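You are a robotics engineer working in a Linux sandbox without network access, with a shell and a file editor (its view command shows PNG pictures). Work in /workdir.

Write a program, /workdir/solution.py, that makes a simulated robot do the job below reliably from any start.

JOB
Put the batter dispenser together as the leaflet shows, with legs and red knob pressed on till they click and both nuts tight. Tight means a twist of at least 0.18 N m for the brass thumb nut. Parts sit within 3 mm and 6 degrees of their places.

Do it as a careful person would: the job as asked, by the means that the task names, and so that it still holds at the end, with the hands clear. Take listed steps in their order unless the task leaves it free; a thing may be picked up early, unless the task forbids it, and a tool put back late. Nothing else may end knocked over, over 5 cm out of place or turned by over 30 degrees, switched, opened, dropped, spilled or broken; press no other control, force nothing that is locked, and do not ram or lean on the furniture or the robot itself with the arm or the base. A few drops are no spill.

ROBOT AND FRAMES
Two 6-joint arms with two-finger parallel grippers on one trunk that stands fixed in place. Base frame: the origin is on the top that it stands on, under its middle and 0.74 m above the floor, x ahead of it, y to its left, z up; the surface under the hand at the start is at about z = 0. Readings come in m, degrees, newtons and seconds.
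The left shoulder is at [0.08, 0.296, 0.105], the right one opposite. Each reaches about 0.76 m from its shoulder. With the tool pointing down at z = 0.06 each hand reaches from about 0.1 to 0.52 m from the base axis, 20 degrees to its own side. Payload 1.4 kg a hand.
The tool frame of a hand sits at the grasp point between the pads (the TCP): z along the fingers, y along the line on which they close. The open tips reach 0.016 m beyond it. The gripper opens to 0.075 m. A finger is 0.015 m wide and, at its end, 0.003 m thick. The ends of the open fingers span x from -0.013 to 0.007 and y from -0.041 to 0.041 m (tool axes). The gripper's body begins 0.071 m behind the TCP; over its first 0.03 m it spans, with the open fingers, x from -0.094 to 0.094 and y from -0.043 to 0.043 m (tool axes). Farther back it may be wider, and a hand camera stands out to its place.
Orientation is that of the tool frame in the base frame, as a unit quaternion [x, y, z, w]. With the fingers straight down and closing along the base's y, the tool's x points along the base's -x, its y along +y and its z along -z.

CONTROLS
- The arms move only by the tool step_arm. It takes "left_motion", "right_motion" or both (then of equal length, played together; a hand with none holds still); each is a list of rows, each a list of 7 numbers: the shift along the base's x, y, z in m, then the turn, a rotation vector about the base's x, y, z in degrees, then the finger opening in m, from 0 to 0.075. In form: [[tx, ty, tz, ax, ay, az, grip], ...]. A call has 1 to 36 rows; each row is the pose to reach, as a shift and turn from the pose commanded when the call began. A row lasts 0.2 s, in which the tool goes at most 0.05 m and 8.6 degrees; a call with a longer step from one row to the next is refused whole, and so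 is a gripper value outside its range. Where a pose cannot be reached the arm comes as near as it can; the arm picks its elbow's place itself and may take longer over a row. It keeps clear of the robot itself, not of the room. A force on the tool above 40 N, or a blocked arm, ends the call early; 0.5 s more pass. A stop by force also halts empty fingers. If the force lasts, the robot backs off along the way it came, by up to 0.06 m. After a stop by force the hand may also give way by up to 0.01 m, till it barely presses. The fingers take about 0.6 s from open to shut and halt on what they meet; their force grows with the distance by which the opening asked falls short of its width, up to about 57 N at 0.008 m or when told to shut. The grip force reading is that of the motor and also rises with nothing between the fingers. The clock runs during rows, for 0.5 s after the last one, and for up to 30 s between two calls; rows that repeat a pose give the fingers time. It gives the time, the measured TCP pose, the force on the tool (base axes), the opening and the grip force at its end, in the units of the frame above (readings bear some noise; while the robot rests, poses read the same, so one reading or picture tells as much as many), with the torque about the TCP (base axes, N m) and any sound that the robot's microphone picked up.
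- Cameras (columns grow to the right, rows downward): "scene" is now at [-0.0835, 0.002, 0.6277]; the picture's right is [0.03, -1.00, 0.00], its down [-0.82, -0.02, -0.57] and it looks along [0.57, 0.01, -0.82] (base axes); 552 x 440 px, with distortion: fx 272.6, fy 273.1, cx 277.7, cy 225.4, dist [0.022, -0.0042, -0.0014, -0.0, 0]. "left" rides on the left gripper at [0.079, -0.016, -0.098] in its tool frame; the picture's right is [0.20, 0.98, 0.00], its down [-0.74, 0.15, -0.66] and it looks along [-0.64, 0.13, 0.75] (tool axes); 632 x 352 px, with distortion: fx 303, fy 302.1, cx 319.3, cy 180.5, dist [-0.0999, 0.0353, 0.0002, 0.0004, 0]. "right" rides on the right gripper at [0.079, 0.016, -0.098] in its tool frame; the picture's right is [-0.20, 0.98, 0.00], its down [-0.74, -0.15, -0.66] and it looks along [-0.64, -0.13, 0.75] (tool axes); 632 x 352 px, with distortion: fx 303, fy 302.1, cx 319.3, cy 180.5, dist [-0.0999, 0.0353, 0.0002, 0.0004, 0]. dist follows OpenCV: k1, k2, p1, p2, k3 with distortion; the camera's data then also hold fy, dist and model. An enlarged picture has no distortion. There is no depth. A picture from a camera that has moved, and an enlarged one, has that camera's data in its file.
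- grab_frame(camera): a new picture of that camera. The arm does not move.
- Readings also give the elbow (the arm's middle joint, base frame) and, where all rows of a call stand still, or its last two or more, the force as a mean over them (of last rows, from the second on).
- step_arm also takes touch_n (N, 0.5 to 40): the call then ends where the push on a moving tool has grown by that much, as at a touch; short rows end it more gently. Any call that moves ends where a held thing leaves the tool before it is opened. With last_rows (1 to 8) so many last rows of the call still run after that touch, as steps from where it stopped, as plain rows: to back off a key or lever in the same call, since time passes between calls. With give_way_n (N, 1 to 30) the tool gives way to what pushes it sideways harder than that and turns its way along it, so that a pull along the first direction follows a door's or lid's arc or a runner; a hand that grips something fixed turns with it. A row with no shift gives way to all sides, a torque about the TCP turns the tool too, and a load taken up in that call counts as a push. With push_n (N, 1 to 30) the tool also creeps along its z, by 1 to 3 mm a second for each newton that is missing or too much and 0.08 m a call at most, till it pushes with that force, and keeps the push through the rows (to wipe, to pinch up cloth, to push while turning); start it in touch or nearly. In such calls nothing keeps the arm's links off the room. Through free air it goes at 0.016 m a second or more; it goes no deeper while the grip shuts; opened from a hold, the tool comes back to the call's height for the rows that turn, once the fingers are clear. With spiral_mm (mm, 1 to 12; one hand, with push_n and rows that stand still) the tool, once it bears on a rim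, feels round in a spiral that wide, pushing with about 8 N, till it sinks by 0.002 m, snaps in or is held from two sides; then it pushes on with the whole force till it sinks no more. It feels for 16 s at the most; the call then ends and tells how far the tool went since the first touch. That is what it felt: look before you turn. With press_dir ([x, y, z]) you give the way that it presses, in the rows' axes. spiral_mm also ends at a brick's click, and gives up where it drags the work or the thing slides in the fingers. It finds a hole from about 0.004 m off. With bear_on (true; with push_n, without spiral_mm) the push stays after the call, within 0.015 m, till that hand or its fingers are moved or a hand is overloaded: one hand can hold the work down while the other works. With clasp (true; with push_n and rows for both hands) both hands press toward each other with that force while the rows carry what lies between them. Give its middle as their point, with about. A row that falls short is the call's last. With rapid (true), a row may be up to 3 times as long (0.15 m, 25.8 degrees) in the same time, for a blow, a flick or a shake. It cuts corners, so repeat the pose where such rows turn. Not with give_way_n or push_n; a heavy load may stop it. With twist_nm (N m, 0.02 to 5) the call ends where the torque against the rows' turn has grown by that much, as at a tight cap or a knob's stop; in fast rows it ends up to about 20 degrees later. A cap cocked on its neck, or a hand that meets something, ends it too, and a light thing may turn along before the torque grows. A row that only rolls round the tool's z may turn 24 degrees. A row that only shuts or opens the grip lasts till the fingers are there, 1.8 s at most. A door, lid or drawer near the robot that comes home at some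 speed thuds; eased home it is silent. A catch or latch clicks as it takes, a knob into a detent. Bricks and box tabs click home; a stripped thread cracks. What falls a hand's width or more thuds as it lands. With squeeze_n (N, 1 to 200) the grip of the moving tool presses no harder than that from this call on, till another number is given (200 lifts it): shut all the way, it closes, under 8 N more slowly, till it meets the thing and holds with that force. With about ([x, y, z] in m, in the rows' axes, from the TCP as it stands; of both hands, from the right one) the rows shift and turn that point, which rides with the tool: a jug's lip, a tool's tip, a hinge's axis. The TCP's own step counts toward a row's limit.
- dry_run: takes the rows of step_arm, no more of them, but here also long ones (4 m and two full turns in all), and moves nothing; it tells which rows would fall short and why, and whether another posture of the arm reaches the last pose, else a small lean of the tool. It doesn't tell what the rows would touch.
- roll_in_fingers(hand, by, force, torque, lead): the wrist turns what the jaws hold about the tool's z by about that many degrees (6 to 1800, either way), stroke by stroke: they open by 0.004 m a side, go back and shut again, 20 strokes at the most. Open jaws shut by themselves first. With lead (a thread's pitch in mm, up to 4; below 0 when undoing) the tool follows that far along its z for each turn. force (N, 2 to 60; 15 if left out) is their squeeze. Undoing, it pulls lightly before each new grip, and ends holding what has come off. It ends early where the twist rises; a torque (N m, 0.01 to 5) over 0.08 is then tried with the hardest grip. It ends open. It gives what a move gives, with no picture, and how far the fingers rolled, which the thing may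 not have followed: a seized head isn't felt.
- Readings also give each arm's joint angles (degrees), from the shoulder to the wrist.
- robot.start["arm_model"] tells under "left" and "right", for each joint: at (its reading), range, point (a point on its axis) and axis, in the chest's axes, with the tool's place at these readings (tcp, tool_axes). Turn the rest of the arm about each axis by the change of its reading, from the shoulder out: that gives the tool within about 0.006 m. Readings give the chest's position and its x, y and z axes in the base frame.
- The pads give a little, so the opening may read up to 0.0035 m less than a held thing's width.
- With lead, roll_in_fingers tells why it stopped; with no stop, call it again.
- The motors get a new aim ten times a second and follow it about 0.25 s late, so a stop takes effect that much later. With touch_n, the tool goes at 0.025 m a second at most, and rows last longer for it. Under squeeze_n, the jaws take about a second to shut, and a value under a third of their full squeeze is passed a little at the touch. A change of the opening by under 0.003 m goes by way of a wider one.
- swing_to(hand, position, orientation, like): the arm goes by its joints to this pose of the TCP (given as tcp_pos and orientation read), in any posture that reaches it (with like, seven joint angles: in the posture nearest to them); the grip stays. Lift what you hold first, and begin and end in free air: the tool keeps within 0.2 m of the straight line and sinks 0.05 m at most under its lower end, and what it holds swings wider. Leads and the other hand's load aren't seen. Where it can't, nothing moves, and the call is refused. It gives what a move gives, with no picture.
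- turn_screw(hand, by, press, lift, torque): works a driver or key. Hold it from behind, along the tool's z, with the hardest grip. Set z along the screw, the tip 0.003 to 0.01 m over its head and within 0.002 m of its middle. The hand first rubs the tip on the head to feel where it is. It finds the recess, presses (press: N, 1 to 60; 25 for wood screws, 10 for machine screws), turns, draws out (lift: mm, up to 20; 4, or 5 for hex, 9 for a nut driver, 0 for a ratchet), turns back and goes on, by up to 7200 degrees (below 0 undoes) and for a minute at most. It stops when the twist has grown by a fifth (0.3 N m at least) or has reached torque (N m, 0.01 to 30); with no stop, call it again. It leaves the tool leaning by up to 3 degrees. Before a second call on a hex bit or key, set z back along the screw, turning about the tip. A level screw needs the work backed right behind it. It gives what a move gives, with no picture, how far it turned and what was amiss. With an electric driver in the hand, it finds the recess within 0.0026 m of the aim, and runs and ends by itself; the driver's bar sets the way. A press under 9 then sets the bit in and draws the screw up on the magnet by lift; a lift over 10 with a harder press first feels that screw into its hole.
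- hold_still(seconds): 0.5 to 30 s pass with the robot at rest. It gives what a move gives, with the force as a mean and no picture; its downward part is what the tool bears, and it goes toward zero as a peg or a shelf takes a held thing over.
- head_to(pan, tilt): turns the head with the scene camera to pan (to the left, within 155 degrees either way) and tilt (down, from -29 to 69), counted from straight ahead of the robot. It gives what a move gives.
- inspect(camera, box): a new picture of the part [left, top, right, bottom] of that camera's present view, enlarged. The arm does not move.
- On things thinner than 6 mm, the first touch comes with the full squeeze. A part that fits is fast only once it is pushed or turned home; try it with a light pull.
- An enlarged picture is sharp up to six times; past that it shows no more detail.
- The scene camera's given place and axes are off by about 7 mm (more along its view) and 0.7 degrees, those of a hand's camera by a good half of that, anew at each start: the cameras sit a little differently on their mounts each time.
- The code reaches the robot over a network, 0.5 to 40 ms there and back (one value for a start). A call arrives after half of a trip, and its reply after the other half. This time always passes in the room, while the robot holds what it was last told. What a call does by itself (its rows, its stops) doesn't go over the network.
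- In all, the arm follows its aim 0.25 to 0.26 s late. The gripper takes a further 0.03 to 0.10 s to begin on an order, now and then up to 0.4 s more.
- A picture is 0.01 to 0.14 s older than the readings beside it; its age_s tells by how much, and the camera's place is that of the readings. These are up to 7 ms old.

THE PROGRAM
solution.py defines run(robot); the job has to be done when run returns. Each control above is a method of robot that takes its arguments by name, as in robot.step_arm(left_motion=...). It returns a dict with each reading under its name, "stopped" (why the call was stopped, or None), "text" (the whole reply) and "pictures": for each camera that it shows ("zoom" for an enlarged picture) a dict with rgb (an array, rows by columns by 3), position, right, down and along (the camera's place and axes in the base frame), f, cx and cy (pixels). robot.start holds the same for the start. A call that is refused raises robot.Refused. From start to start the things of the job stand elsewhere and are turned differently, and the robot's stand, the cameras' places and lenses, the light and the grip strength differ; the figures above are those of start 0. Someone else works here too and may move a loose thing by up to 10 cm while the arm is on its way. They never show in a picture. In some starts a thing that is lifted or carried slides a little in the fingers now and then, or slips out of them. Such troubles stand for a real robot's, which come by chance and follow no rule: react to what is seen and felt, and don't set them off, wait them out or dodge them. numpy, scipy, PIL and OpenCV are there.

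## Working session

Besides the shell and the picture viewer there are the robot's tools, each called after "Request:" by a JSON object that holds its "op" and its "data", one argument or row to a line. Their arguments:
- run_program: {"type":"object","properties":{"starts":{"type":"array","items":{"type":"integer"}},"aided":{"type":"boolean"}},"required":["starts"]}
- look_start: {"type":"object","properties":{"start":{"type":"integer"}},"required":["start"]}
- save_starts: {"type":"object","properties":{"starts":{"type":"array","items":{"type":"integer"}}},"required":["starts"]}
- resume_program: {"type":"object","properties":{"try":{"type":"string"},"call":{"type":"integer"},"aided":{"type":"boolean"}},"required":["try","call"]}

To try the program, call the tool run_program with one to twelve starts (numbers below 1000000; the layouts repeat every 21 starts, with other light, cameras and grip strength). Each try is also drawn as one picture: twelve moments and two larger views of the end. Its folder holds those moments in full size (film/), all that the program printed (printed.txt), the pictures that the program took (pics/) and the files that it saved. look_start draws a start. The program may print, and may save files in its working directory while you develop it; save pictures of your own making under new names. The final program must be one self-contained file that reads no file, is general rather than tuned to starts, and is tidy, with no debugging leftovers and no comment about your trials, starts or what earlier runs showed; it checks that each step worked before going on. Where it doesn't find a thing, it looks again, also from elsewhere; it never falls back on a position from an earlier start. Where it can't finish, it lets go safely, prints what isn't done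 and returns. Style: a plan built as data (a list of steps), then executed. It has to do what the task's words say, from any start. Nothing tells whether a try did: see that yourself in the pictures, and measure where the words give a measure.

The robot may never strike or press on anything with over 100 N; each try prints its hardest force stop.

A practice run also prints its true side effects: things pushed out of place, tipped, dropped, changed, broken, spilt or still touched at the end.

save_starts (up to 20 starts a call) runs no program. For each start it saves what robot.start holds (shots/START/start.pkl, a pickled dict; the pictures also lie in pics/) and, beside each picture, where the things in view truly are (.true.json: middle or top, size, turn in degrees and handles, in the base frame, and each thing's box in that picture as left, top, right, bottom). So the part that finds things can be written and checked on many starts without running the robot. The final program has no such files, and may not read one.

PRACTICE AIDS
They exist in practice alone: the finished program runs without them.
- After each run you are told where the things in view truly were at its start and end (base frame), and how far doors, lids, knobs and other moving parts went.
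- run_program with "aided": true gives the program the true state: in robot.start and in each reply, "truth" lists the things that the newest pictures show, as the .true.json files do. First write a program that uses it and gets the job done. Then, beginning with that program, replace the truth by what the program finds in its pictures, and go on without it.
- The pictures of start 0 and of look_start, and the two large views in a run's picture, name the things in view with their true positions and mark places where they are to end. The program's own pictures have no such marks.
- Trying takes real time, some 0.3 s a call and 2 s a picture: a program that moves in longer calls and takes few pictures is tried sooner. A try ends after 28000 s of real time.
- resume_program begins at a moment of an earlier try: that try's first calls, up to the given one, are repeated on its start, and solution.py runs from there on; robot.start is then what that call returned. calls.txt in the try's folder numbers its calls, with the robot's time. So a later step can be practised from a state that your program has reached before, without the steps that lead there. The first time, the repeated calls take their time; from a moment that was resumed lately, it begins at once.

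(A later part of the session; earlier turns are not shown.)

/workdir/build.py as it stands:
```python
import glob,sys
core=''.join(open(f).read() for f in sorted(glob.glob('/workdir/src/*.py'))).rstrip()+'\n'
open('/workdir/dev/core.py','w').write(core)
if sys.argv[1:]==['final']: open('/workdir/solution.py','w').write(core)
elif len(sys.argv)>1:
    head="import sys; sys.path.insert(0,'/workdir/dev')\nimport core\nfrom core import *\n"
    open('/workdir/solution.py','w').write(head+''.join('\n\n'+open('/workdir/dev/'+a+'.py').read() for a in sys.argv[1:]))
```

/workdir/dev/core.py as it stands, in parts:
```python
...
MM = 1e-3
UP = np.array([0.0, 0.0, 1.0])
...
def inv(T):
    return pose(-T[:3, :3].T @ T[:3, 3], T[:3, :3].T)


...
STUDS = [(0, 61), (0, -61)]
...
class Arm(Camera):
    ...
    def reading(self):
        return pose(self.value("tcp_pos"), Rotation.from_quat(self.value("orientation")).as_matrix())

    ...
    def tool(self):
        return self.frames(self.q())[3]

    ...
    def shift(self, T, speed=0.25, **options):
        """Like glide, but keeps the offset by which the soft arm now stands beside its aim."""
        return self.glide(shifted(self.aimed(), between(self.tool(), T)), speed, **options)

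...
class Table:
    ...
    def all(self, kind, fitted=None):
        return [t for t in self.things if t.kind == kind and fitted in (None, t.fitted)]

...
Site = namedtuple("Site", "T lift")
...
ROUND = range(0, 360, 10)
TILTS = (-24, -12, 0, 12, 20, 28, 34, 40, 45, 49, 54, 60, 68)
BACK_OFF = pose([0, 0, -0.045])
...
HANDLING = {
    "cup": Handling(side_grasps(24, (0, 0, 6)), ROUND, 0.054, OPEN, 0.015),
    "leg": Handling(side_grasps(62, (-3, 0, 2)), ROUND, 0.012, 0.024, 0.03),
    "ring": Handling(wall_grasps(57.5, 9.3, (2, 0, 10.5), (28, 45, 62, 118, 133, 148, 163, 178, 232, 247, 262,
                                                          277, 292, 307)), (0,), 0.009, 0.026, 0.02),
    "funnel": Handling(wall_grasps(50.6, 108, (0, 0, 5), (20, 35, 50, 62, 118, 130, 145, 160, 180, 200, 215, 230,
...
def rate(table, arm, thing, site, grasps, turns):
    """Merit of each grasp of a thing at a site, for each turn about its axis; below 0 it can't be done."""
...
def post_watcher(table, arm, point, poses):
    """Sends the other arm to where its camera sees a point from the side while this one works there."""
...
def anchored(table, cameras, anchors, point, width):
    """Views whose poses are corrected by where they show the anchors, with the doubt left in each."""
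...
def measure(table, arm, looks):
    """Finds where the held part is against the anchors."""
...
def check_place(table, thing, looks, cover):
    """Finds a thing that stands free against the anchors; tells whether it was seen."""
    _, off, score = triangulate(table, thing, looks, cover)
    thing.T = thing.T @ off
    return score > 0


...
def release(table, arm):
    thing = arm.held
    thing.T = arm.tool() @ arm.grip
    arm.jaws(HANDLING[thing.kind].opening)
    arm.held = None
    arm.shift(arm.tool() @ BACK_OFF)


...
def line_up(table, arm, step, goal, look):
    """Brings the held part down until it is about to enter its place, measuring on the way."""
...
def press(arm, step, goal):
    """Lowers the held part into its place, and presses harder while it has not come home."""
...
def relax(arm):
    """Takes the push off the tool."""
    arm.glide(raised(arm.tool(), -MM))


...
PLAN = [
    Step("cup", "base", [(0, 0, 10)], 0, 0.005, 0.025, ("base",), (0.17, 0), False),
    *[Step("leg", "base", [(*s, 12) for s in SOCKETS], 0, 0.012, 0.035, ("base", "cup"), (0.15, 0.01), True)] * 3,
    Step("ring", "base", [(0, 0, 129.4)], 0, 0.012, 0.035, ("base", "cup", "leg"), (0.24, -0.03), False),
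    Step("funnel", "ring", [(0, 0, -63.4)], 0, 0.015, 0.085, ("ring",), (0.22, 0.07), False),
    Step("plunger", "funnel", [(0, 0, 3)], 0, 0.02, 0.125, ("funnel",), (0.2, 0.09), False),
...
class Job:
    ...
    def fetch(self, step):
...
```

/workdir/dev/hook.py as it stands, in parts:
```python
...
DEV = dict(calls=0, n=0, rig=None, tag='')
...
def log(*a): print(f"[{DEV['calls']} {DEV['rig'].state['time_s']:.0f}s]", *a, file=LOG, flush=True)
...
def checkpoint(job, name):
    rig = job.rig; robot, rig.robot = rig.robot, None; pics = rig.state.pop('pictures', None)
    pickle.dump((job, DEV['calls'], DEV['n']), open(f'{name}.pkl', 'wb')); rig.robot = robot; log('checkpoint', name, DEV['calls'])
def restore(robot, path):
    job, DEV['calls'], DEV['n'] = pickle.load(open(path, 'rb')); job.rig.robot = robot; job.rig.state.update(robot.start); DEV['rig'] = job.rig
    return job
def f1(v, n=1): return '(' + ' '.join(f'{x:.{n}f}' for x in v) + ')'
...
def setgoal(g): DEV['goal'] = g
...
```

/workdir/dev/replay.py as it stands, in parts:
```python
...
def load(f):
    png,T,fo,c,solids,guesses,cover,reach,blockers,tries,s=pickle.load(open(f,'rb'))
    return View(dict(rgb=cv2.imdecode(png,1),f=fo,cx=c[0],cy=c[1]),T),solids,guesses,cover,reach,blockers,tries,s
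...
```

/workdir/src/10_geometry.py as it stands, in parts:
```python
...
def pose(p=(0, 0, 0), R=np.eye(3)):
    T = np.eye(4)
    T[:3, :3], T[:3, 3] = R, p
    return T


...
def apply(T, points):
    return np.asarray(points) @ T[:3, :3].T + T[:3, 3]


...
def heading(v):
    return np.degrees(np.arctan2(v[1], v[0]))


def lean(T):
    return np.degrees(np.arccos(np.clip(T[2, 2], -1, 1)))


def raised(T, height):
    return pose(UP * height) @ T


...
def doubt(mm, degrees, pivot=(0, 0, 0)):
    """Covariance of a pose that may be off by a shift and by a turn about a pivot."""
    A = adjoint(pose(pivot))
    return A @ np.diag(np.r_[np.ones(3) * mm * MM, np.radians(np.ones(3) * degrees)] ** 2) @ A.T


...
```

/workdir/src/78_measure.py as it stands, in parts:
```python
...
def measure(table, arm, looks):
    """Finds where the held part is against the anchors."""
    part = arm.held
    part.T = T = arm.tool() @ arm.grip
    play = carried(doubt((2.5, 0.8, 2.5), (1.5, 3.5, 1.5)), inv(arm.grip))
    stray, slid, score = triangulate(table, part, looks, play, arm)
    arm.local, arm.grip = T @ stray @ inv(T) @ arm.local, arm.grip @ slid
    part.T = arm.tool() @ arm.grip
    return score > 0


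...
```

```bash
cd /workdir && cat dev/hook.py dev/e2.py dev/e3.py dev/u.py dev/feas.py tools/ov.py tools/lg.py; ls runs | tail -20; ls runs/020_start16 runs/020_start5
```

```text
# ---- development hook
import os, pickle, time
np.set_printoptions(precision=2, suppress=True, linewidth=170)
DEV = dict(calls=0, n=0, rig=None, tag='')
os.makedirs('ov', exist_ok=True)
LOG = open('log.txt', 'w')
def log(*a): print(f"[{DEV['calls']} {DEV['rig'].state['time_s']:.0f}s]", *a, file=LOG, flush=True)
def mm(d): return np.r_[np.asarray(d)[:3] * 1e3, np.asarray(d)[3:]]
def kindof(solids):
    if solids and solids[0].__class__ is Hull and len(solids) > 1 and not any(solids is v for v in SHAPES.values()): return f'grp{len(solids)}'
    for k, v in SHAPES.items():
        if solids is v: return k
    return f'{len(solids)}solids'
_call = Rig.call
def call(self, control, **a):
    DEV['rig'] = self; r = _call(self, control, **a); DEV['calls'] += 1
    if control == 'inspect': DEV['cam'] = a['camera']
    extra = {k: v for k, v in r.items() if not k.startswith(('left_', 'right_', 'chest', 'head pan')) and k not in ('pictures', 'text', 'truth', 'time_s', 'stopped', 'stops so far') and 'joints allow' not in k and 'it has an f' not in k}
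    if extra or r['stopped']: log('   reply', control, r['stopped'], extra)
    return r
Rig.call = call
_locate = View.locate
def snap(view, solids, T, blockers, label):
    DEV['n'] += 1
    im = (255 * (view.rgb[..., ::-1] / 255) ** .75).astype(np.uint8).copy()
    e = view.outline(solids, T, blockers)
    if len(e.point):
        uv, n, _ = view.project(e, T); d, q = view.match(uv, n, e.dark, 2)
        for p, a, b in zip(uv, d, q):
            x, y = int(p[0]), int(p[1]); im[y:y + 2, x:x + 2] = (0, 255, 0) if b > .3 and abs(a) < 1.2 else (0, 0, 255)
    name = f"{DEV['n']:03d} {getattr(view, 'cam', '?')} {kindof(solids)} {label}"
    cv2.putText(im, name, (3, 16), 0, .55, (0, 255, 255), 2); cv2.imwrite(f"ov/{DEV['n']:03d}.jpg", im)
    return name, e
def locate(self, solids, guesses, cover, reach, blockers=(), tries=3):
    s = _locate(self, solids, guesses, cover, reach, blockers, tries)
    name, e = snap(self, solids, s.T, blockers, f'{s.score:.2f}')
    c = e.point.mean(0) if len(e.point) else np.zeros(3)
    log('   see', name, len(e.point), f1(mm(between(guesses[0] @ pose(c), s.T @ pose(c)))))
    pickle.dump((cv2.imencode('.png', self.rgb)[1], self.T, self.f, self.centre, solids, guesses, cover, reach, blockers, tries, s), open(f"ov/{DEV['n']:03d}.pkl", 'wb')) if DEV.get('keep') else 0
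    return s
View.locate = locate
def checkpoint(job, name):
    rig = job.rig; robot, rig.robot = rig.robot, None; pics = rig.state.pop('pictures', None)
    pickle.dump((job, DEV['calls'], DEV['n']), open(f'{name}.pkl', 'wb')); rig.robot = robot; log('checkpoint', name, DEV['calls'])
def restore(robot, path):
    job, DEV['calls'], DEV['n'] = pickle.load(open(path, 'rb')); job.rig.robot = robot; job.rig.state.update(robot.start); DEV['rig'] = job.rig
    return job
def f1(v, n=1): return '(' + ' '.join(f'{x:.{n}f}' for x in v) + ')'
def st(arm):
    g = DEV.get('goal'); d = f1(mm(between(g, arm.tool() @ arm.grip))) if g is not None and arm.held else ''
    return f"{d} F{f1(arm.value('wrist_force'))} M{f1(arm.value('ft_torque'), 2)} a-r{f1(mm(between(arm.read, arm.aim))[:3])} w{arm.value('gripper_width') * 1e3:.1f}"
def wrapfn(name, before=None, after=None, owner=core):
    f = getattr(owner, name)
    def g(*a, **k):
        b = before(*a, **k) if before else None
        r = f(*a, **k)
        if after: after(r, b, *a, **k)
        return r
    setattr(owner, name, g)
    if owner is core: globals()[name] = g
def setgoal(g): DEV['goal'] = g
wrapfn('send', after=lambda r, b, arm, poses, *a, **k: log('  mv', len(poses), st(arm)) if DEV.get('goal') is not None else 0, owner=Arm)
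wrapfn('line_up', before=lambda t, arm, step, goal, an: setgoal(goal))
wrapfn('release', before=lambda t, arm: setgoal(None))
wrapfn('measure', before=lambda t, arm, *a: arm.grip, after=lambda r, b, t, arm, *a: log('measured', r, st(arm).split('F')[0], 'slid', f1(mm(between(b, arm.grip))), 'local', f1(mm(between(inv(arm.local) @ arm.tool(), arm.tool())))))
wrapfn('pick', before=lambda t, th, h: log('HOLD', th.kind, f'{h.merit:.2f}', h.arm.name, f'{tilt_of(h.grasp):.0f}', h.turns),
       after=lambda r, b, t, th, h: log('picked', st(h.arm), 'off', f1(mm(between(inv(pose(R=rz(h.turns[0])) @ h.grasp), h.arm.grip)))))
wrapfn('check_place', before=lambda t, th, *a: th.T, after=lambda r, b, t, th, *a: log('placed', r, f1(mm(between(b, th.T)))))
_look = Camera.look
def look(self, *a):
    v = _look(self, *a); v.cam = self.name; return v
Camera.look = look
def run(robot):
    DEV['keep'] = 1
    job = Job(robot); DEV['rig'] = job.rig; job.prepare(); checkpoint(job, 'ready')
    for i, step in enumerate(PLAN[:7]):
        try: job.fit(step)
        except Setback as e:
            log('SETBACK', e); print(i, e); checkpoint(job, 'fail'); return
        checkpoint(job, f's{i}')
    for a in job.rig.arms: job.table.park(a)
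    job.rig.head.look(job.table.all('funnel')[0].T[:3, 3] + .1 * UP, .2)
def run(robot):
    job = restore(robot, '/workdir/runs/017_start16/fail.pkl'); table = job.table; arm = job.rig.arms[0]
    arm.read = arm.reading(); arm.aim = pose(np.array([-.8, .8, -1.1]) * MM) @ arm.read
    B = table.all('base')[0].T; P = apply(B, np.r_[SOCKETS[2], 12] * MM); goal = pose(P, rz(heading((arm.tool() @ arm.grip)[:3, 0]))); setgoal(goal)
    log(st(arm)); arm.send([arm.aim] * 2, push_n=8, spiral_mm=6, press_dir=[0, 0, -1]); log(job.rig.state['text'])
    arm.rest(); log(st(arm)); arm.aim = arm.read; arm.send([arm.aim] * 2); arm.glide(raised(arm.aimed(), -.004)); arm.glide(raised(arm.aimed(), .006))
import sys,pickle,json,glob,time
sys.path.insert(0,'/workdir/dev')
from core import *
np.set_printoptions(precision=2,suppress=True,linewidth=170)
def draw(view,items,blockers=(),sc=1,gamma=.75,label=''):
    im=cv2.resize((255*(view.rgb[...,::-1]/255)**gamma).astype(np.uint8),None,fx=sc,fy=sc,interpolation=cv2.INTER_CUBIC)
    for model,T in items:
        e=view.outline(model,T,blockers)
        if not len(e.point): continue
        uv,n,_=view.project(e,T); d,q=view.match(uv,n,e.dark,2)
        for p,a,b in zip((uv+.5)*sc-.5,d,q):
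            x,y=int(round(p[0])),int(round(p[1])); im[y:y+2,x:x+2]=(0,255,0) if b>.3 and abs(a)<1.2 else (0,0,255)
    cv2.putText(im,label,(3,16),0,.55,(0,255,255),1)
    return im
def mont(ims,cols,out='/workdir/v/a.png',sc=1):
    ims=[cv2.resize(i,None,fx=sc,fy=sc,interpolation=cv2.INTER_AREA) for i in ims]
    h=max(i.shape[0] for i in ims); w=max(i.shape[1] for i in ims); M=np.zeros((-(-len(ims)//cols)*h,cols*w,3),np.uint8)
    for k,i in enumerate(ims): M[k//cols*h:k//cols*h+i.shape[0],k%cols*w:k%cols*w+i.shape[1]]=i
    cv2.imwrite(out,M)
def read(r,h): return pose(r[h+'_tcp_pos'],Rotation.from_quat(r[h+'_orientation']).as_matrix())
KIND={'dispenser base':'base','drip cup':'cup','carrier ring':'ring','batter funnel':'funnel','valve plunger':'plunger','guide bar':'bar','dispenser leg':'leg','brass thumb nut':'nut','red plunger knob':'knob','drying block':'block','funnel rest':'rest','dispenser leaflet':'leaflet'}
OFF={'base':(0,10,12),'cup':(0,0,18),'ring':(1,8,14),'funnel':(44,0,70),'plunger':(0,0,74),'bar':(0,0,5),'leg':(0,0,65),'nut':(0,0,6.5),'knob':(0,0,12.5),'block':(0,0,11),'rest':(0,0,37.5),'leaflet':(0,0,133)}
def truepose(t):
    k=KIND[t['name']]; return k,pose(t['centre'],rz(t['yaw']))@pose(-np.array(OFF[k])*MM)
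def surveylog(s):
    L=pickle.load(open(glob.glob(f'/workdir/runs/01[12]_start{s}/log.pkl')[0],'rb'))
    tr={}
    al=[t for l in L for t in l['truth'] or []]+[t for c in ('scene','left','right') for t in json.load(open(f'/workdir/shots/{s}/pics/000_{c}.true.json'))['things']]
    tr=[]
    for t in al:
        if not any(o['name']==t['name'] and norm(np.subtract(o['centre'],t['centre']))<.02 for o in tr): tr.append(t)
    return L,[truepose(t) for t in tr]
LAYOUTS=[s for s in range(20) if s!=13]
class Fake:
    def __init__(s,n): s.start=pickle.load(open(f'/workdir/shots/{n}/start.pkl','rb'))
def faketable(n):
    rig=Rig(Fake(n)); tb=Table(rig); L,tr=surveylog(n)
    tb.things=[Thing(k,T) for k,T in tr]
    for a in rig.arms: a.read=a.aim=chain(a.side,parked(a))[3]
    tb.all('base')[0].fitted=True
    return rig,tb
from u import *
GO=[('cup',(0,0,9.4),0,.025)]+[('leg',(*s,12),0,.025) for s in SOCKETS]+[('ring',(0,0,129.4),0,.025),('funnel',(0,0,66),0,.085),('plunger',(0,0,68),0,.125),('bar',(0,0,181),90,.045),('nut',(0,61,191),0,.025),('nut',(0,-61,191),0,.025),('knob',(0,0,205),0,.025)]
for n in [int(a) for a in sys.argv[1:]] or LAYOUTS:
    rig,tb=faketable(n); B=tb.all('base')[0].T; out=[]; t0=time.time()
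    G=list(GO); G[1:4]=sorted(G[1:4],key=lambda g:-norm(apply(B,np.array(g[1])*MM)-shoulder(1)))
    for k,p,yaw,drop in G:
        goal=B@pose(np.array(p)*MM,rz(yaw)); c=tb.all(k,False)
        if not c: out.append(k+' none'); continue
        th=min(c,key=lambda t:norm(t.T[:3,3]-goal[:3,3]))
        h=best_hold(tb,th,[Site(th.T,HANDLING[k].lift),Site(goal,drop)],rig.arms)
        if h.arm and h.merit>.4: out.append(f"{k[:2]}:{h.arm.name[0]}{tilt_of(h.grasp):.0f}"+(f"({h.merit:.1f})" if h.merit<.7 else ''))
        else:
            a=[best_hold(tb,th,[s],[arm]).merit for s in (Site(th.T,HANDLING[k].lift),Site(goal,drop)) for arm in rig.arms]
            out.append(f"{k.upper()}[{h.merit:.1f} pick {a[0]:.1f},{a[1]:.1f} put {a[2]:.1f},{a[3]:.1f}]")
        th.T=goal; th.fitted=True
    print(n,' '.join(out),f'{time.time()-t0:.0f}s',flush=True)
import sys,glob,cv2,numpy as np
# ov.py RUN cols scale n1 n2-n3 ... -> v/a.png
d=sorted(glob.glob('/workdir/runs/'+sys.argv[1]+'*'))[-1]; cols,sc=int(sys.argv[2]),float(sys.argv[3]); ns=[]
for a in sys.argv[4:]:
    p=a.split('-'); ns+=range(int(p[0]),int(p[-1])+1)
ims=[cv2.imread(f'{d}/ov/{n:03d}.jpg') for n in ns]; ims=[cv2.resize(i,None,fx=sc,fy=sc,interpolation=cv2.INTER_AREA if sc<1 else cv2.INTER_CUBIC) for i in ims if i is not None]
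h=max(i.shape[0] for i in ims); w=max(i.shape[1] for i in ims); M=np.zeros((-(-len(ims)//cols)*h,cols*w,3),np.uint8)
for k,i in enumerate(ims): M[k//cols*h:k//cols*h+i.shape[0],k%cols*w:k%cols*w+i.shape[1]]=i
cv2.imwrite('/workdir/v/a.png',M)
import sys,glob,re
# lg.py RUN [from] [to] [mode] : compact log; mode s = summary (scores inline, only last moves), f = full
d=sorted(glob.glob('/workdir/runs/'+sys.argv[1]+'*'))[-1]; L=open(d+'/log.txt').read().split('\n'); a=sys.argv[2:]+['']*3
i=next((k for k,l in enumerate(L) if a[0] and re.search(a[0],l)),0); j=next((k for k,l in enumerate(L) if k>i and a[1] and re.search(a[1],l)),len(L)); L=[re.sub(' +',' ',l) for l in L[i:j+1]]
if a[2]=='f': print('\n'.join(l[:170] for l in L)); sys.exit()
row=[]
for k,l in enumerate(L):
    m=re.match(r'\[.*?\] see (\d+) (\w)\w* (\w+) ([\d.]+) \d+ \((\S+) (\S+) (\S+)',l)
    if m:
        off=sum(float(x)**2 for x in m.groups()[4:])**.5
        row.append((m[1]+':' if not row else '')+f"{m[2]}{m[4][1:]}/{off:.0f}"); continue
    if ' mv ' in l and k+2<len(L) and ' mv ' in L[k+1] and ' mv ' in L[k+2] and ' mv ' in L[min(k+3,len(L)-1)]: continue
    if ' mv ' in l and k+1<len(L) and ' see ' in L[k+1] and 'placed' not in ' '.join(L[k:k+8]): continue
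    if 'checkpoint' in l: continue
    print((' '.join(row)+' | ' if row else '')+re.sub(r' M\(.*?\)','',l)[:150]); row=[]
if row: print(' '.join(row))
012_start15
012_start16
012_start17
012_start18
012_start19
013_start16
013_start3
014_start16
014_start3
015_start16
015_start5
016_start16
017_start16
017_start5
017_start8
018_start16
019_start16
020_start0
020_start16
020_start5
runs/020_start16:
calls.txt
film
film.png
log.txt
ov
pics
printed.txt
ready.pkl
s0.pkl
s1.pkl
s2.pkl
s3.pkl
s4.pkl
s5.pkl
s6.pkl
solution.py

runs/020_start5:
calls.txt
film
film.png
log.txt
ov
pics
printed.txt
ready.pkl
s0.pkl
s1.pkl
s2.pkl
s3.pkl
s4.pkl
s5.pkl
s6.pkl
solution.py
```

```bash
cd /workdir && grep checkpoint runs/020_start16/log.txt runs/020_start5/log.txt; ls v | head -50; cat shots/16/pics/000_scene.true.json | head -c 3500
```

```text
runs/020_start16/log.txt:[56 80s] checkpoint ready 56
runs/020_start16/log.txt:[87 123s] checkpoint s0 87
runs/020_start16/log.txt:[122 178s] checkpoint s1 122
runs/020_start16/log.txt:[157 236s] checkpoint s2 157
runs/020_start16/log.txt:[194 292s] checkpoint s3 194
runs/020_start16/log.txt:[227 346s] checkpoint s4 227
runs/020_start16/log.txt:[256 398s] checkpoint s5 256
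runs/020_start16/log.txt:[292 455s] checkpoint s6 292
runs/020_start5/log.txt:[55 82s] checkpoint ready 55
runs/020_start5/log.txt:[90 129s] checkpoint s0 90
runs/020_start5/log.txt:[126 188s] checkpoint s1 126
runs/020_start5/log.txt:[161 245s] checkpoint s2 161
runs/020_start5/log.txt:[195 305s] checkpoint s3 195
runs/020_start5/log.txt:[226 356s] checkpoint s4 226
runs/020_start5/log.txt:[261 414s] checkpoint s5 261
runs/020_start5/log.txt:[309 485s] checkpoint s6 309
a.png
b.png
base.pkl
err.pkl
{"time_s": 0.0, "things": [{"name": "dispenser base", "centre": [0.272, 0.068, 0.012], "size": [0.172, 0.164, 0.024], "yaw": 4.0, "tilt": 0, "foot_top_z": [0.0, 0.024], "box": [245, 250, 307, 308]}, {"name": "drip cup", "centre": [0.344, 0.543, 0.018], "size": [0.054, 0.054, 0.036], "yaw": -35.0, "tilt": 0, "foot_top_z": [0.0, 0.036]}, {"name": "carrier ring", "centre": [0.246, 0.305, 0.014], "size": [0.15, 0.143, 0.028], "yaw": -60.0, "tilt": 0, "foot_top_z": [0.0, 0.028], "box": [168, 255, 222, 301]}, {"name": "batter funnel", "centre": [0.421, -0.244, 0.07], "size": [0.207, 0.142, 0.134], "yaw": -90.0, "tilt": 0, "foot_top_z": [0.003, 0.137], "box": [354, 198, 432, 246]}, {"name": "valve plunger", "centre": [0.433, 0.221, 0.078], "size": [0.02, 0.02, 0.148], "yaw": -88.0, "tilt": 0, "foot_top_z": [0.004, 0.152], "box": [229, 195, 240, 227]}, {"name": "guide bar", "centre": [0.361, -0.078, 0.005], "size": [0.142, 0.02, 0.01], "yaw": 167.0, "tilt": 0, "foot_top_z": [0.0, 0.01], "box": [320, 237, 338, 279]}, {"name": "dispenser leg", "centre": [0.428, 0.365, 0.075], "size": [0.012, 0.012, 0.13], "yaw": -88.0, "tilt": 0, "foot_top_z": [0.01, 0.14], "box": [187, 212, 195, 224]}, {"name": "dispenser leg", "centre": [0.43, 0.317, 0.075], "size": [0.012, 0.012, 0.13], "yaw": -88.0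, "tilt": 0, "foot_top_z": [0.01, 0.14], "box": [198, 195, 209, 225]}, {"name": "dispenser leg", "centre": [0.431, 0.269, 0.075], "size": [0.012, 0.012, 0.13], "yaw": -88.0, "tilt": 0, "foot_top_z": [0.01, 0.14], "box": [218, 209, 224, 225]}, {"name": "brass thumb nut", "centre": [0.26, -0.158, 0.007], "size": [0.026, 0.026, 0.013], "yaw": -146.0, "tilt": 0, "foot_top_z": [0.0, 0.013], "box": [355, 285, 366, 296]}, {"name": "brass thumb nut", "centre": [0.281, -0.413, 0.007], "size": [0.026, 0.026, 0.013], "yaw": 140.0, "tilt": 0, "foot_top_z": [0.0, 0.013], "box": [453, 289, 463, 300]}, {"name": "red plunger knob", "centre": [0.501, -0.012, 0.013], "size": [0.03, 0.03, 0.025], "yaw": 92.0, "tilt": 0, "foot_top_z": [0.0, 0.025], "box": [305, 214, 315, 223]}, {"name": "drying block", "centre": [0.431, 0.293, 0.011], "size": [0.2, 0.056, 0.022], "yaw": -88.0, "tilt": 0, "foot_top_z": [0.0, 0.022], "box": [182, 216, 247, 237]}, {"name": "funnel rest", "centre": [0.421, -0.199, 0.038], "size": [0.128, 0.128, 0.075], "yaw": -80.0, "tilt": 0, "foot_top_z": [0.0, 0.075], "box": [348, 228, 394, 263]}, {"name": "dispenser leaflet", "centre": [0.579, 0.35, 0.133], "size": [0.42, 0.193, 0.265], "yaw": -90.0, "tilt": 0, "foot_top_z": [0.0, 0.265], "box": [135, 115, 272, 221]}]}
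```

View /workdir/runs/020_start16/film.png

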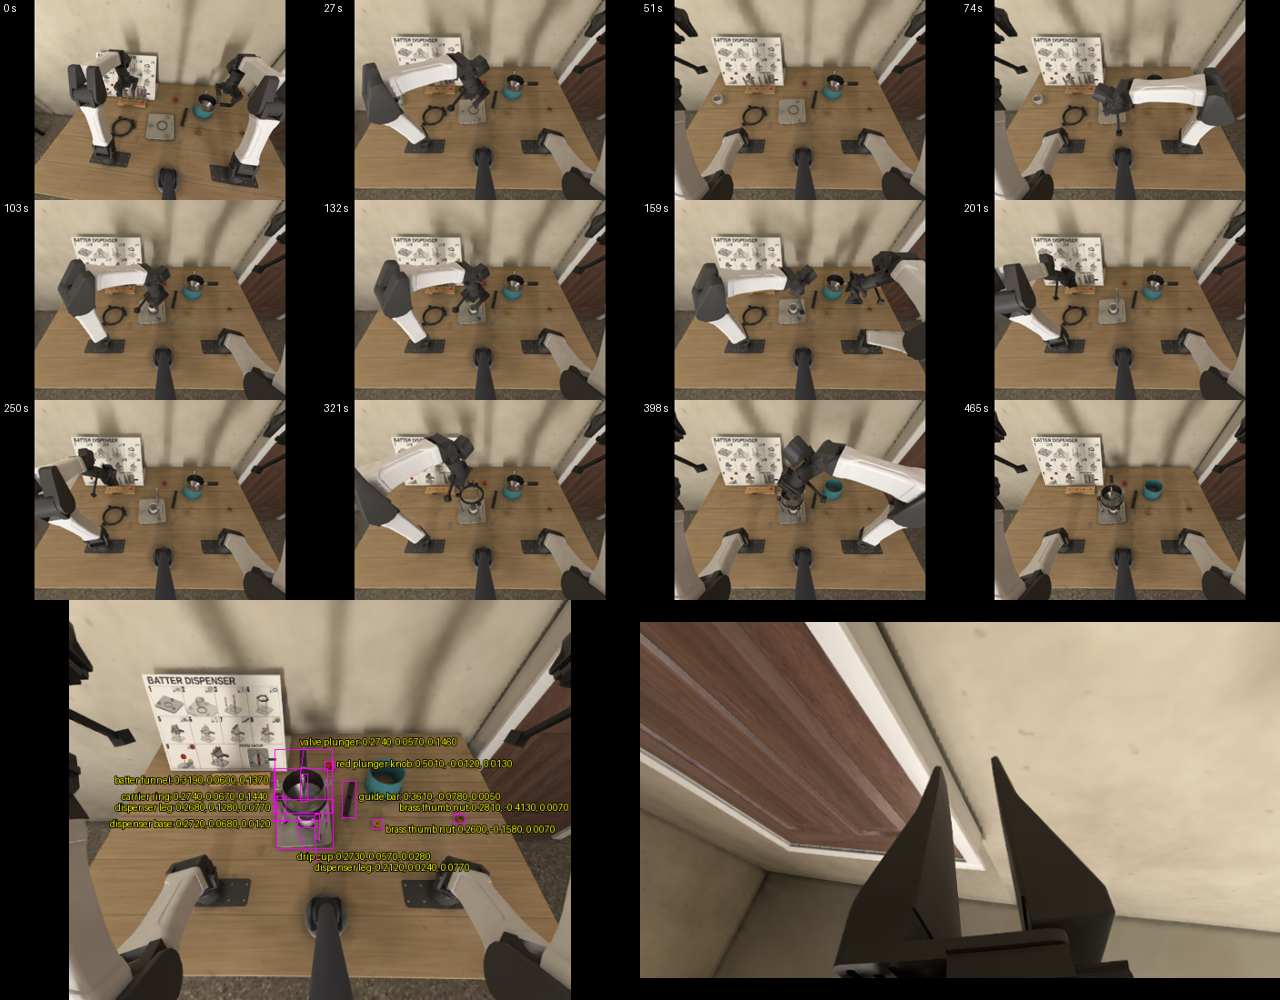

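```bash
cd /workdir && python3 tools/lg.py 020_start16 'HOLD plunger' | cut -c1-220; python3 tools/lg.py 020_start5 'HOLD plunger' | cut -c1-220; ls runs/*/pics | head -0; ls runs/020_start16/pics | tail -3; ls runs | head -30
```

```text
[257 406s] HOLD plunger 1.03 left 45 [50, 310]
157:l.78/3 l.70/1 l.71/0 l.70/0 | [272 425s] picked F(-0.5 0.1 -1.6) a-r(0.9 0.9 3.8) w8.5 off (0.2 0.0 -1.0 0.0 -0.0 -0.0)
161:r.53/5 l.83/5 s.55/1 r.51/7 l.60/3 s.67/2 | [277 434s] measured True (-5.5 1.2 122.4 0.7 0.7 0.8) slid (5.7 -1.3 -3.9 0.4 1.9 -0.4) local (-1.2 -2.9 -0.3 -0.8 -1.0 0.5)
[278 440s] mv 12 (-1.2 -1.8 39.2 -0.1 0.5 -0.5) F(-1.1 -2.4 1.1) a-r(-0.6 1.7 0.8) w8.5
[279 441s] mv 3 (0.2 -0.3 32.0 0.0 0.1 -0.4) F(1.2 -2.0 1.4) a-r(-1.0 2.0 0.7) w8.5
167:r.57/0 l.51/5 s.53/1 r.59/2 l.62/1 s.71/0 | [283 442s] measured True (1.0 1.9 27.8 -0.1 -0.9 -0.4) slid (-3.8 1.1 3.3 -0.4 -1.9 0.4) local (-1.7 -1.3 -1.3 -0.1 0.0 0.2)
[285 448s] mv 3 (0.2 0.3 23.1 -0.1 -0.1 0.2) F(0.4 -0.6 0.3) a-r(-0.9 0.8 -0.8) w8.5
[286 450s] mv 9 (0.4 -0.6 1.1 -0.5 -0.3 0.4) F(0.5 -1.2 5.0) a-r(-0.7 0.8 -5.7) w8.5
[287 452s] mv 3 (0.2 -0.7 1.1 -0.5 -0.3 -0.1) F(-1.3 -0.5 0.2) a-r(0.1 0.1 -1.0) w8.5
173:r.56/0 l.59/1 s.50/1 r.44/2 l.37/2 s.79/1 | [292 455s] placed True (-0.2 -1.0 1.3 -0.3 0.4 -0.0)

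[262 423s] HOLD plunger 1.02 left 49 [60, 130]
155:l.35/3 l.39/1 l.42/1 l.49/0 | [275 440s] picked F(-3.1 0.8 -2.4) a-r(0.7 -2.3 2.6) w8.7 off (0.3 0.0 -0.8 -0.0 0.3 -0.0)
159:r.48/5 l.00/0 s.40/1 r.60/5 s.62/6 | [280 449s] measured True (-3.5 -2.7 121.3 -0.1 1.3 0.5) slid (0.6 -3.0 1.4 0.8 0.2 -0.9) local (-1.5 -3.8 -1.9 0.2 0.0 -0.0)
[281 455s] mv 12 (-2.0 2.1 39.0 0.4 0.6 0.1) F(0.0 -1.1 2.9) a-r(-0.3 -1.0 0.5) w8.7
[282 456s] mv 3 (0.3 -0.0 32.3 0.1 -0.1 -0.3) F(-1.0 -0.7 1.8) a-r(-0.3 -0.7 0.2) w8.7
164:r.52/0 l.56/2 s.30/1 r.54/2 l.49/1 | [286 457s] measured True (-0.0 3.2 29.7 1.3 -0.3 -0.4) slid (3.2 2.4 -2.5 -0.6 1.0 0.5) local (-1.7 -4.6 0.2 0.4 -0.0 -0.4)
[290 466s] mv 4 (7.3 -10.9 5.6 -3.1 -1.9 0.1) F(-3.4 -1.7 7.6) a-r(-3.1 3.3 -14.9) w8.7
[291 467s] mv 3 (7.4 -10.9 6.2 -3.3 -2.0 0.2) F(-1.8 0.1 1.3) a-r(-0.1 -0.4 -1.5) w8.7
169:r.51/0 l.60/0 s.29/1 r.56/5 l.54/3 | [295 468s] measured True (1.5 -1.2 32.8 0.6 0.4 0.3) slid (10.4 0.9 -7.2 -0.3 4.7 0.4) local (-2.2 -4.5 0.4 0.2 -0.1 -0.3)
[296 472s] mv 3 (0.7 0.2 32.1 0.4 0.1 0.0) F(1.0 0.5 1.2) a-r(-1.6 0.6 -0.5) w8.7
174:r.51/0 l.59/0 s.30/1 r.55/0 l.50/0 | [300 473s] measured True (-1.2 1.1 26.5 0.2 0.0 0.0) slid (-0.2 -0.1 0.3 -0.0 -0.2 0.0) local (-1.8 -4.4 0.4 0.3 0.0 -0.3)
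[302 478s] mv 3 (-0.5 0.1 21.8 -0.1 0.3 -0.0) F(-1.0 -1.2 1.0) a-r(-0.2 -0.9 1.2) w8.7
[303 480s] mv 9 (1.3 -2.0 1.4 -1.0 -0.3 -0.1) F(-0.7 0.8 3.5) a-r(-0.6 -0.8 -4.3) w8.7
[304 482s] mv 3 (1.8 -1.8 1.8 -1.2 -0.3 0.2) F(-1.6 -1.0 -0.8) a-r(-0.5 -0.7 -1.4) w8.7
179:r.53/0 l.56/2 s.34/1 r.54/3 l.54/3 | [309 485s] placed True (0.0 -0.1 1.5 0.1 -0.3 -0.0)

333_zoom.png
337_zoom.json
337_zoom.png
002_start1
003_start1
004_start1
005_start16
005_start37
006_start16
007_start16
008_start0
008_start4
008_start5
008_start9
009_start16
010_start16
010_start17
011_start0
011_start1
011_start2
011_start3
011_start4
011_start5
011_start6
011_start7
011_start8
011_start9
012_start10
012_start11
012_start12
012_start14
012_start15
012_start16
```

```bash
cd /workdir && cat > dev/e4.py <<'EOF'
def run(robot):
    DEV['keep'] = 1
    n = os.getcwd().split('start')[-1]
    job = restore(robot, f'/workdir/runs/020_start{n}/s6.pkl'); table = job.table; rig = job.rig
    for a in rig.arms: a.read = a.reading()
    step = PLAN[7]._replace(drop=0.055, entry=0.038, anchors=('funnel', 'plunger'), view=(0.17, -0.02))
    arm, goal = job.fetch(step)
    thing, anchors = arm.held, [t for kind in step.anchors for t in table.all(kind, True)]
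    point, end = goal[:3, 3] + UP * (step.entry + step.view[1]), goal @ inv(arm.grip)
    cameras = post_watcher(table, arm, point + 0.006 * UP, [arm.tool(), end, end @ BACK_OFF]) + [arm, rig.head]
    look = lambda: anchored(table, cameras, anchors, point, step.view[0])
    tip = apply(table.all('plunger')[0].T, [0, 0, .148]); log('tip', f1((tip - goal[:3, 3]) * 1e3))
    over = pose(np.r_[tip[:2], goal[2, 3]], goal[:3, :3])
    line_up(table, arm, step, over, look); checkpoint(job, 'b1')
    arm.shift(raised(over, 0.031) @ inv(arm.grip))
    arm.shift(raised(goal, 0.030) @ inv(arm.grip))
    setgoal(goal); measure(table, arm, look())
    arm.shift(raised(goal, 0.025) @ inv(arm.grip))
    arm.shift(raised(goal, 0.025) @ inv(arm.grip))
    measure(table, arm, look()); checkpoint(job, 'b2')
    arm.shift(raised(goal, 0.024) @ inv(arm.grip))
    ok = press(arm, step, goal); log('press', ok)
    if ok:
        relax(arm); release(table, arm); thing.fitted, thing.T = True, goal
        check_place(table, thing, look(), doubt(1.5, 2)); checkpoint(job, 's7')
    else: look()
EOF
python3 build.py hook e4
```

```text
(no output)
```

Request:
{"op": "resume_program", "data": {
  "try": "020_start16",
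  "call": 292,
  "aided": true
}}

```text
start 16: the program ran to its end; ended at 516 s after 39 calls; force stops 0; side effects: none; picture: runs/021_start16/film.png
truly, at the start (base frame, m): dispenser base middle [0.272, 0.068, 0.012], turned 4.0 degrees; drip cup middle [0.344, 0.543, 0.018], turned -35.0 degrees; carrier ring middle [0.246, 0.305, 0.014], turned -60.0 degrees; batter funnel middle [0.421, -0.244, 0.07], turned -90.0 degrees; valve plunger middle [0.433, 0.221, 0.078], turned -88.0 degrees; guide bar middle [0.361, -0.078, 0.005], turned 167.0 degrees; dispenser leg middle [0.428, 0.365, 0.075], turned -88.0 degrees; dispenser leg middle [0.43, 0.317, 0.075], turned -88.0 degrees; dispenser leg middle [0.431, 0.269, 0.075], turned -88.0 degrees; brass thumb nut middle [0.26, -0.158, 0.007], turned -146.0 degrees; brass thumb nut middle [0.281, -0.413, 0.007], turned 140.0 degrees; red plunger knob middle [0.501, -0.012, 0.013], turned 92.0 degrees; drying block middle [0.431, 0.293, 0.011], turned -88.0 degrees; funnel rest middle [0.421, -0.199, 0.038], turned -80.0 degrees; dispenser leaflet middle [0.579, 0.35, 0.133], turned -90.0 degrees
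truly, at the end (base frame, m): dispenser base middle [0.272, 0.068, 0.012], turned 4.0 degrees; drip cup middle [0.273, 0.057, 0.028], turned -122.0 degrees; carrier ring middle [0.274, 0.067, 0.144], turned 4.0 degrees; batter funnel middle [0.319, 0.061, 0.137], turned 3.0 degrees; valve plunger middle [0.274, 0.058, 0.146], turned -98.0 degrees; guide bar middle [0.274, 0.058, 0.187], turned -87.0 degrees; dispenser leg middle [0.339, 0.033, 0.077], turned -56.0 degrees; dispenser leg middle [0.212, 0.024, 0.077], turned -147.0 degrees; dispenser leg middle [0.268, 0.128, 0.077], turned -115.0 degrees; brass thumb nut middle [0.26, -0.158, 0.007], turned -146.0 degrees; red plunger knob middle [0.501, -0.012, 0.013], turned 92.0 degrees; funnel rest middle [0.418, -0.198, 0.038], turned -82.0 degrees; drying block middle [0.43, 0.293, 0.011], turned -88.0 degrees; dispenser leaflet middle [0.579, 0.35, 0.133], turned -90.0 degrees
```

```bash
cd /workdir && python3 tools/lg.py 021_start16 '' '' f | cut -c1-170
```

```text
[293 460s] HOLD bar 0.47 right 40 [180, 0]
[295 464s] see 179 right grp4 0.72 326 (-0.6 -5.8 -4.2 -0.1 -0.1 -0.1)
[297 466s] see 180 right grp4 0.76 410 (-1.6 0.7 0.7 -0.2 0.1 0.2)
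[300 469s] see 181 right grp4 0.63 599 (-1.2 0.6 0.8 -0.2 0.0 -0.2)
[303 472s] see 182 right grp4 0.52 627 (0.0 -0.5 0.2 -0.2 -0.3 0.1)
[307 477s] picked F(-0.3 -0.7 -2.2) M(0.02 -0.06 0.01) a-r(2.5 0.1 6.5) w18.7 off (0.1 0.0 -1.1 0.0 0.0 0.0)
[308 485s] tip (0.9 -0.2 37.3)
[309 485s] see 183 right 8solids 0.52 141 (3.9 -2.8 -0.4 -0.1 0.0 -0.7)
[310 485s] see 184 scene 8solids 0.50 786 (0.5 0.8 -0.9 -0.1 0.0 0.2)
[310 485s] see 185 right bar 0.66 499 (-0.0 -0.1 -0.0 -0.3 -4.8 -0.4)
[310 485s] see 186 scene bar 0.48 342 (-3.0 -2.9 -1.9 0.2 -0.5 0.5)
[310 485s] measured True (-6.4 -0.4 54.0 0.2 -5.1 0.4) slid (0.6 -0.4 -0.2 3.3 0.9 -2.5) local (-6.0 0.3 -0.1 0.7 -0.8 0.7)
[311 490s] mv 5 (0.6 1.2 49.2 -0.2 -0.1 0.2) F(-5.8 -5.6 -7.6) M(0.06 -0.17 0.00) a-r(-0.0 -2.0 0.8) w18.7
[312 491s] mv 3 (0.3 0.3 42.8 -0.9 0.3 0.2) F(1.4 1.6 0.6) M(0.00 -0.05 0.00) a-r(-0.3 -2.6 4.4) w18.7
[313 491s] see 187 right 8solids 0.56 250 (3.0 0.4 1.2 0.3 0.2 -0.6)
[314 491s] see 188 scene 8solids 0.53 716 (0.4 0.8 -0.8 -0.1 0.0 0.1)
[314 491s] see 189 right bar 0.69 506 (0.2 -0.3 0.4 -0.1 1.7 -0.2)
[314 491s] see 190 scene bar 0.70 312 (2.0 -0.4 0.8 -0.3 3.4 -0.2)
[314 491s] measured True (-2.3 -0.1 43.3 -1.1 3.1 0.8) slid (0.1 0.2 -1.1 -1.8 -0.1 1.9) local (-8.3 0.3 -1.2 0.5 -0.5 1.6)
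[315 495s] mv 4 (-0.2 -1.2 41.5 0.4 0.8 -0.0) F(1.8 1.3 1.9) M(0.03 0.04 -0.01) a-r(0.0 -2.0 3.9) w18.7
[316 496s] mv 3 (-0.1 -0.4 39.5 0.0 -0.0 -0.1) F(1.7 1.4 1.4) M(0.00 0.06 0.00) a-r(0.1 -1.5 4.4) w18.7
[316 496s] checkpoint b1 316
[317 498s] mv 4 (0.2 -0.1 30.8 0.1 0.0 -0.2) F(2.1 2.8 1.5) M(0.01 0.03 -0.01) a-r(-0.2 -1.4 4.6) w18.7
[318 499s] mv 3 (-1.2 0.6 30.1 0.2 -0.2 0.1) F(1.2 0.6 0.8) M(0.02 0.02 0.04) a-r(0.2 -1.7 4.4) w18.7
[319 499s] see 191 right 8solids 0.51 400 (-1.6 1.0 0.1 0.3 0.2 -0.3)
[320 499s] see 192 scene 8solids 0.52 679 (-0.1 0.7 -0.6 -0.1 0.0 0.1)
[320 499s] see 193 right bar 0.64 499 (0.0 1.4 -0.8 0.6 -4.3 0.2)
[320 499s] see 194 scene bar 0.43 291 (1.1 -1.5 1.0 0.4 0.5 -0.3)
[320 499s] measured True (1.6 0.5 30.7 0.8 -4.2 0.2) slid (-0.5 -0.9 0.6 2.8 -0.3 -2.5) local (-6.7 -1.1 -1.1 0.5 -0.8 1.7)
[321 503s] mv 5 (0.4 -0.2 27.6 0.3 -1.1 0.3) F(-5.8 -5.8 -7.3) M(0.10 -0.07 0.06) a-r(0.8 -2.3 1.0) w18.7
[322 504s] mv 3 (-0.1 -0.7 24.9 -0.2 0.1 -0.2) F(-1.6 -1.7 -2.2) M(0.00 -0.06 0.02) a-r(0.8 -1.6 1.2) w18.7
[323 504s] see 195 right 8solids 0.55 443 (1.4 -1.6 -0.2 0.4 -0.1 -0.5)
[324 504s] see 196 scene 8solids 0.49 715 (-0.5 0.7 -0.3 -0.0 0.0 0.1)
[324 504s] see 197 right bar 0.59 472 (-0.3 1.0 -0.8 0.1 -1.1 0.2)
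[324 504s] see 198 scene bar 0.33 305 (1.0 -1.9 1.5 0.2 0.2 -0.3)
[324 504s] measured True (-2.1 2.6 25.1 -0.4 -0.9 0.5) slid (-0.3 -0.0 1.2 0.6 0.0 -0.8) local (-8.1 0.6 -0.9 0.2 -0.6 2.3)
[324 504s] checkpoint b2 324
[325 508s] mv 3 (1.0 -0.3 24.8 -0.0 0.1 0.3) F(0.4 -0.5 0.3) M(0.06 -0.06 -0.02) a-r(0.5 -2.1 -0.2) w18.7
[326 511s] mv 11 (-0.8 2.8 -0.2 0.6 0.5 0.8) F(1.4 1.5 3.6) M(0.03 -0.06 0.01) a-r(2.3 -4.8 -4.2) w18.7
[326 511s] press True
[327 512s] mv 3 (-2.4 3.9 0.1 0.8 0.8 1.2) F(-0.3 -0.1 0.3) M(0.02 -0.02 0.00) a-r(1.7 -1.1 -1.4) w18.7
[330 515s] see 199 right 8solids 0.52 707 (-2.0 0.1 1.1 0.4 -0.9 1.5)
[331 515s] see 200 scene 8solids 0.46 613 (0.1 1.6 -0.4 0.1 0.0 0.0)
[331 515s] see 201 right bar 0.34 186 (0.1 0.6 -0.2 0.4 0.3 -0.6)
[331 515s] see 202 scene bar 0.54 278 (0.6 -0.1 -0.6 -0.2 0.9 -0.1)
[331 515s] placed True (-0.0 -0.0 -0.1 0.4 0.7 -0.6)
[331 515s] checkpoint s7 331
```

```bash
cd /workdir && python3 tools/ov.py 021_start16 3 0.8 182 185 186 189 190 193 197 198 201
```

```text
(no output)
```

View /workdir/v/a.png

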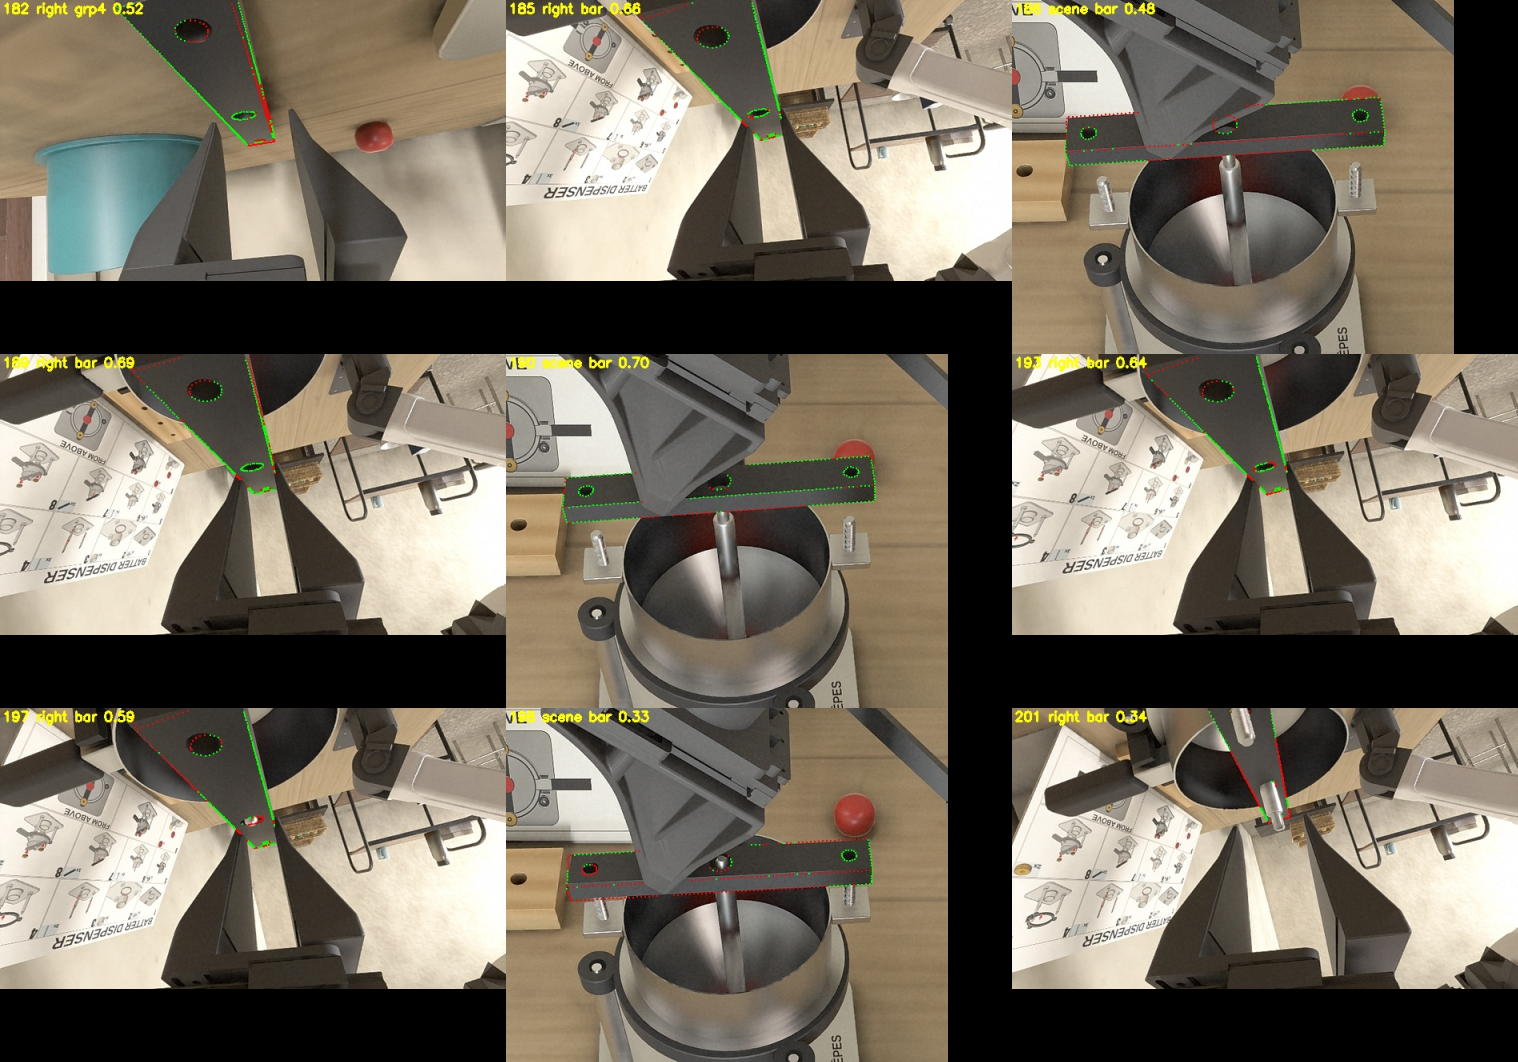

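```bash
cd /workdir && sed -i 's/doubt((2.5, 0.8, 2.5), (1.5, 3.5, 1.5))/doubt((2.5, 0.8, 2.5), (0.7, 3.5, 0.7))/' src/78_measure.py && python3 build.py && cat > /tmp/t.py <<'EOF'
import sys; sys.path.insert(0,'/workdir/dev')
from u import *
job,_,_=pickle.load(open('/workdir/runs/021_start16/s7.pkl','rb')); table=job.table
F=table.all('funnel')[0].T
for t in table.things: print(t.kind,t.fitted,t.T[:3,3]*1e3,round(heading(t.T[:3,0])),round(lean(t.T),1))
nut=table.all('nut',False)[0]
for s in STUDS:
  goal=pose(apply(F,np.r_[s,125]*MM))
  for arm in job.rig.arms:
    g=HANDLING['nut'].grasps
    m=rate(table,arm,nut,Site(goal,.025),g,ROUND)
    print(s,arm.name)
    for i in range(len(g)):
        if m[i].max()>0: print('%3d'%TILTS[i],''.join('#' if v>.6 else '+' if v>0 else '.' for v in np.roll(m[i],18)))
EOF
python3 /tmp/t.py
```

```text
base True [283.07  48.29   0.  ] 4 0.0
block False [439.73 283.68   0.  ] -88 0.0
plunger True [283.42  46.44  70.35] -96 0.5
leg True [348.83  23.29  12.49] -56 0.9
leg True [222.15  14.58  12.2 ] -146 0.1
leg True [278.02 118.09  11.68] -116 0.2
leaflet False [591.1  339.94   0.  ] -90 0.0
rest False [ 425.11 -216.44    0.  ] 0 0.0
funnel True [283.63  47.45  66.09] 4 0.0
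ring True [283.47  47.9  129.69] 4 0.2
cup True [283.17  47.3   10.38] -86 0.3
bar True [283.48  47.42 181.02] -87 0.8
nut False [ 268.8  -167.07    0.  ] 0 0.0
nut False [ 289.79 -422.8     0.  ] 0 0.0
knob False [509.64 -22.57   0.  ] 0 0.0
(0, 61) left
 28 ............+++++...................
 34 ...........+######+.................
 40 ..........+#######+.................
 45 ..........+########.................
 49 ..........#########+................
 54 ..........#########+................
 60 ..........#########+................
 68 ..........#########+................
(0, 61) right
 34 .....................+######........
 40 ....................#########+......
 45 ....................########+#......
 49 ...................########+.+......
 54 ...................########...#.....
 60 ...................########...#.....
 68 ...................#####..#.........
(0, -61) left
 28 ...........+++++....................
 34 .........+#######...................
 40 .........#########..................
 45 ........++########+.................
 49 ........+.+########.................
 54 ..........+########.................
 60 ..........+########.................
 68 ..........+#..#####.................
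(0, -61) right
 28 ....................+######+........
 34 ...................#########+.......
 40 ..................+##########.......
 45 ..................###########+......
 49 ..................###########+......
 54 ..................############......
 60 ..................############......
 68 ..................############......
```

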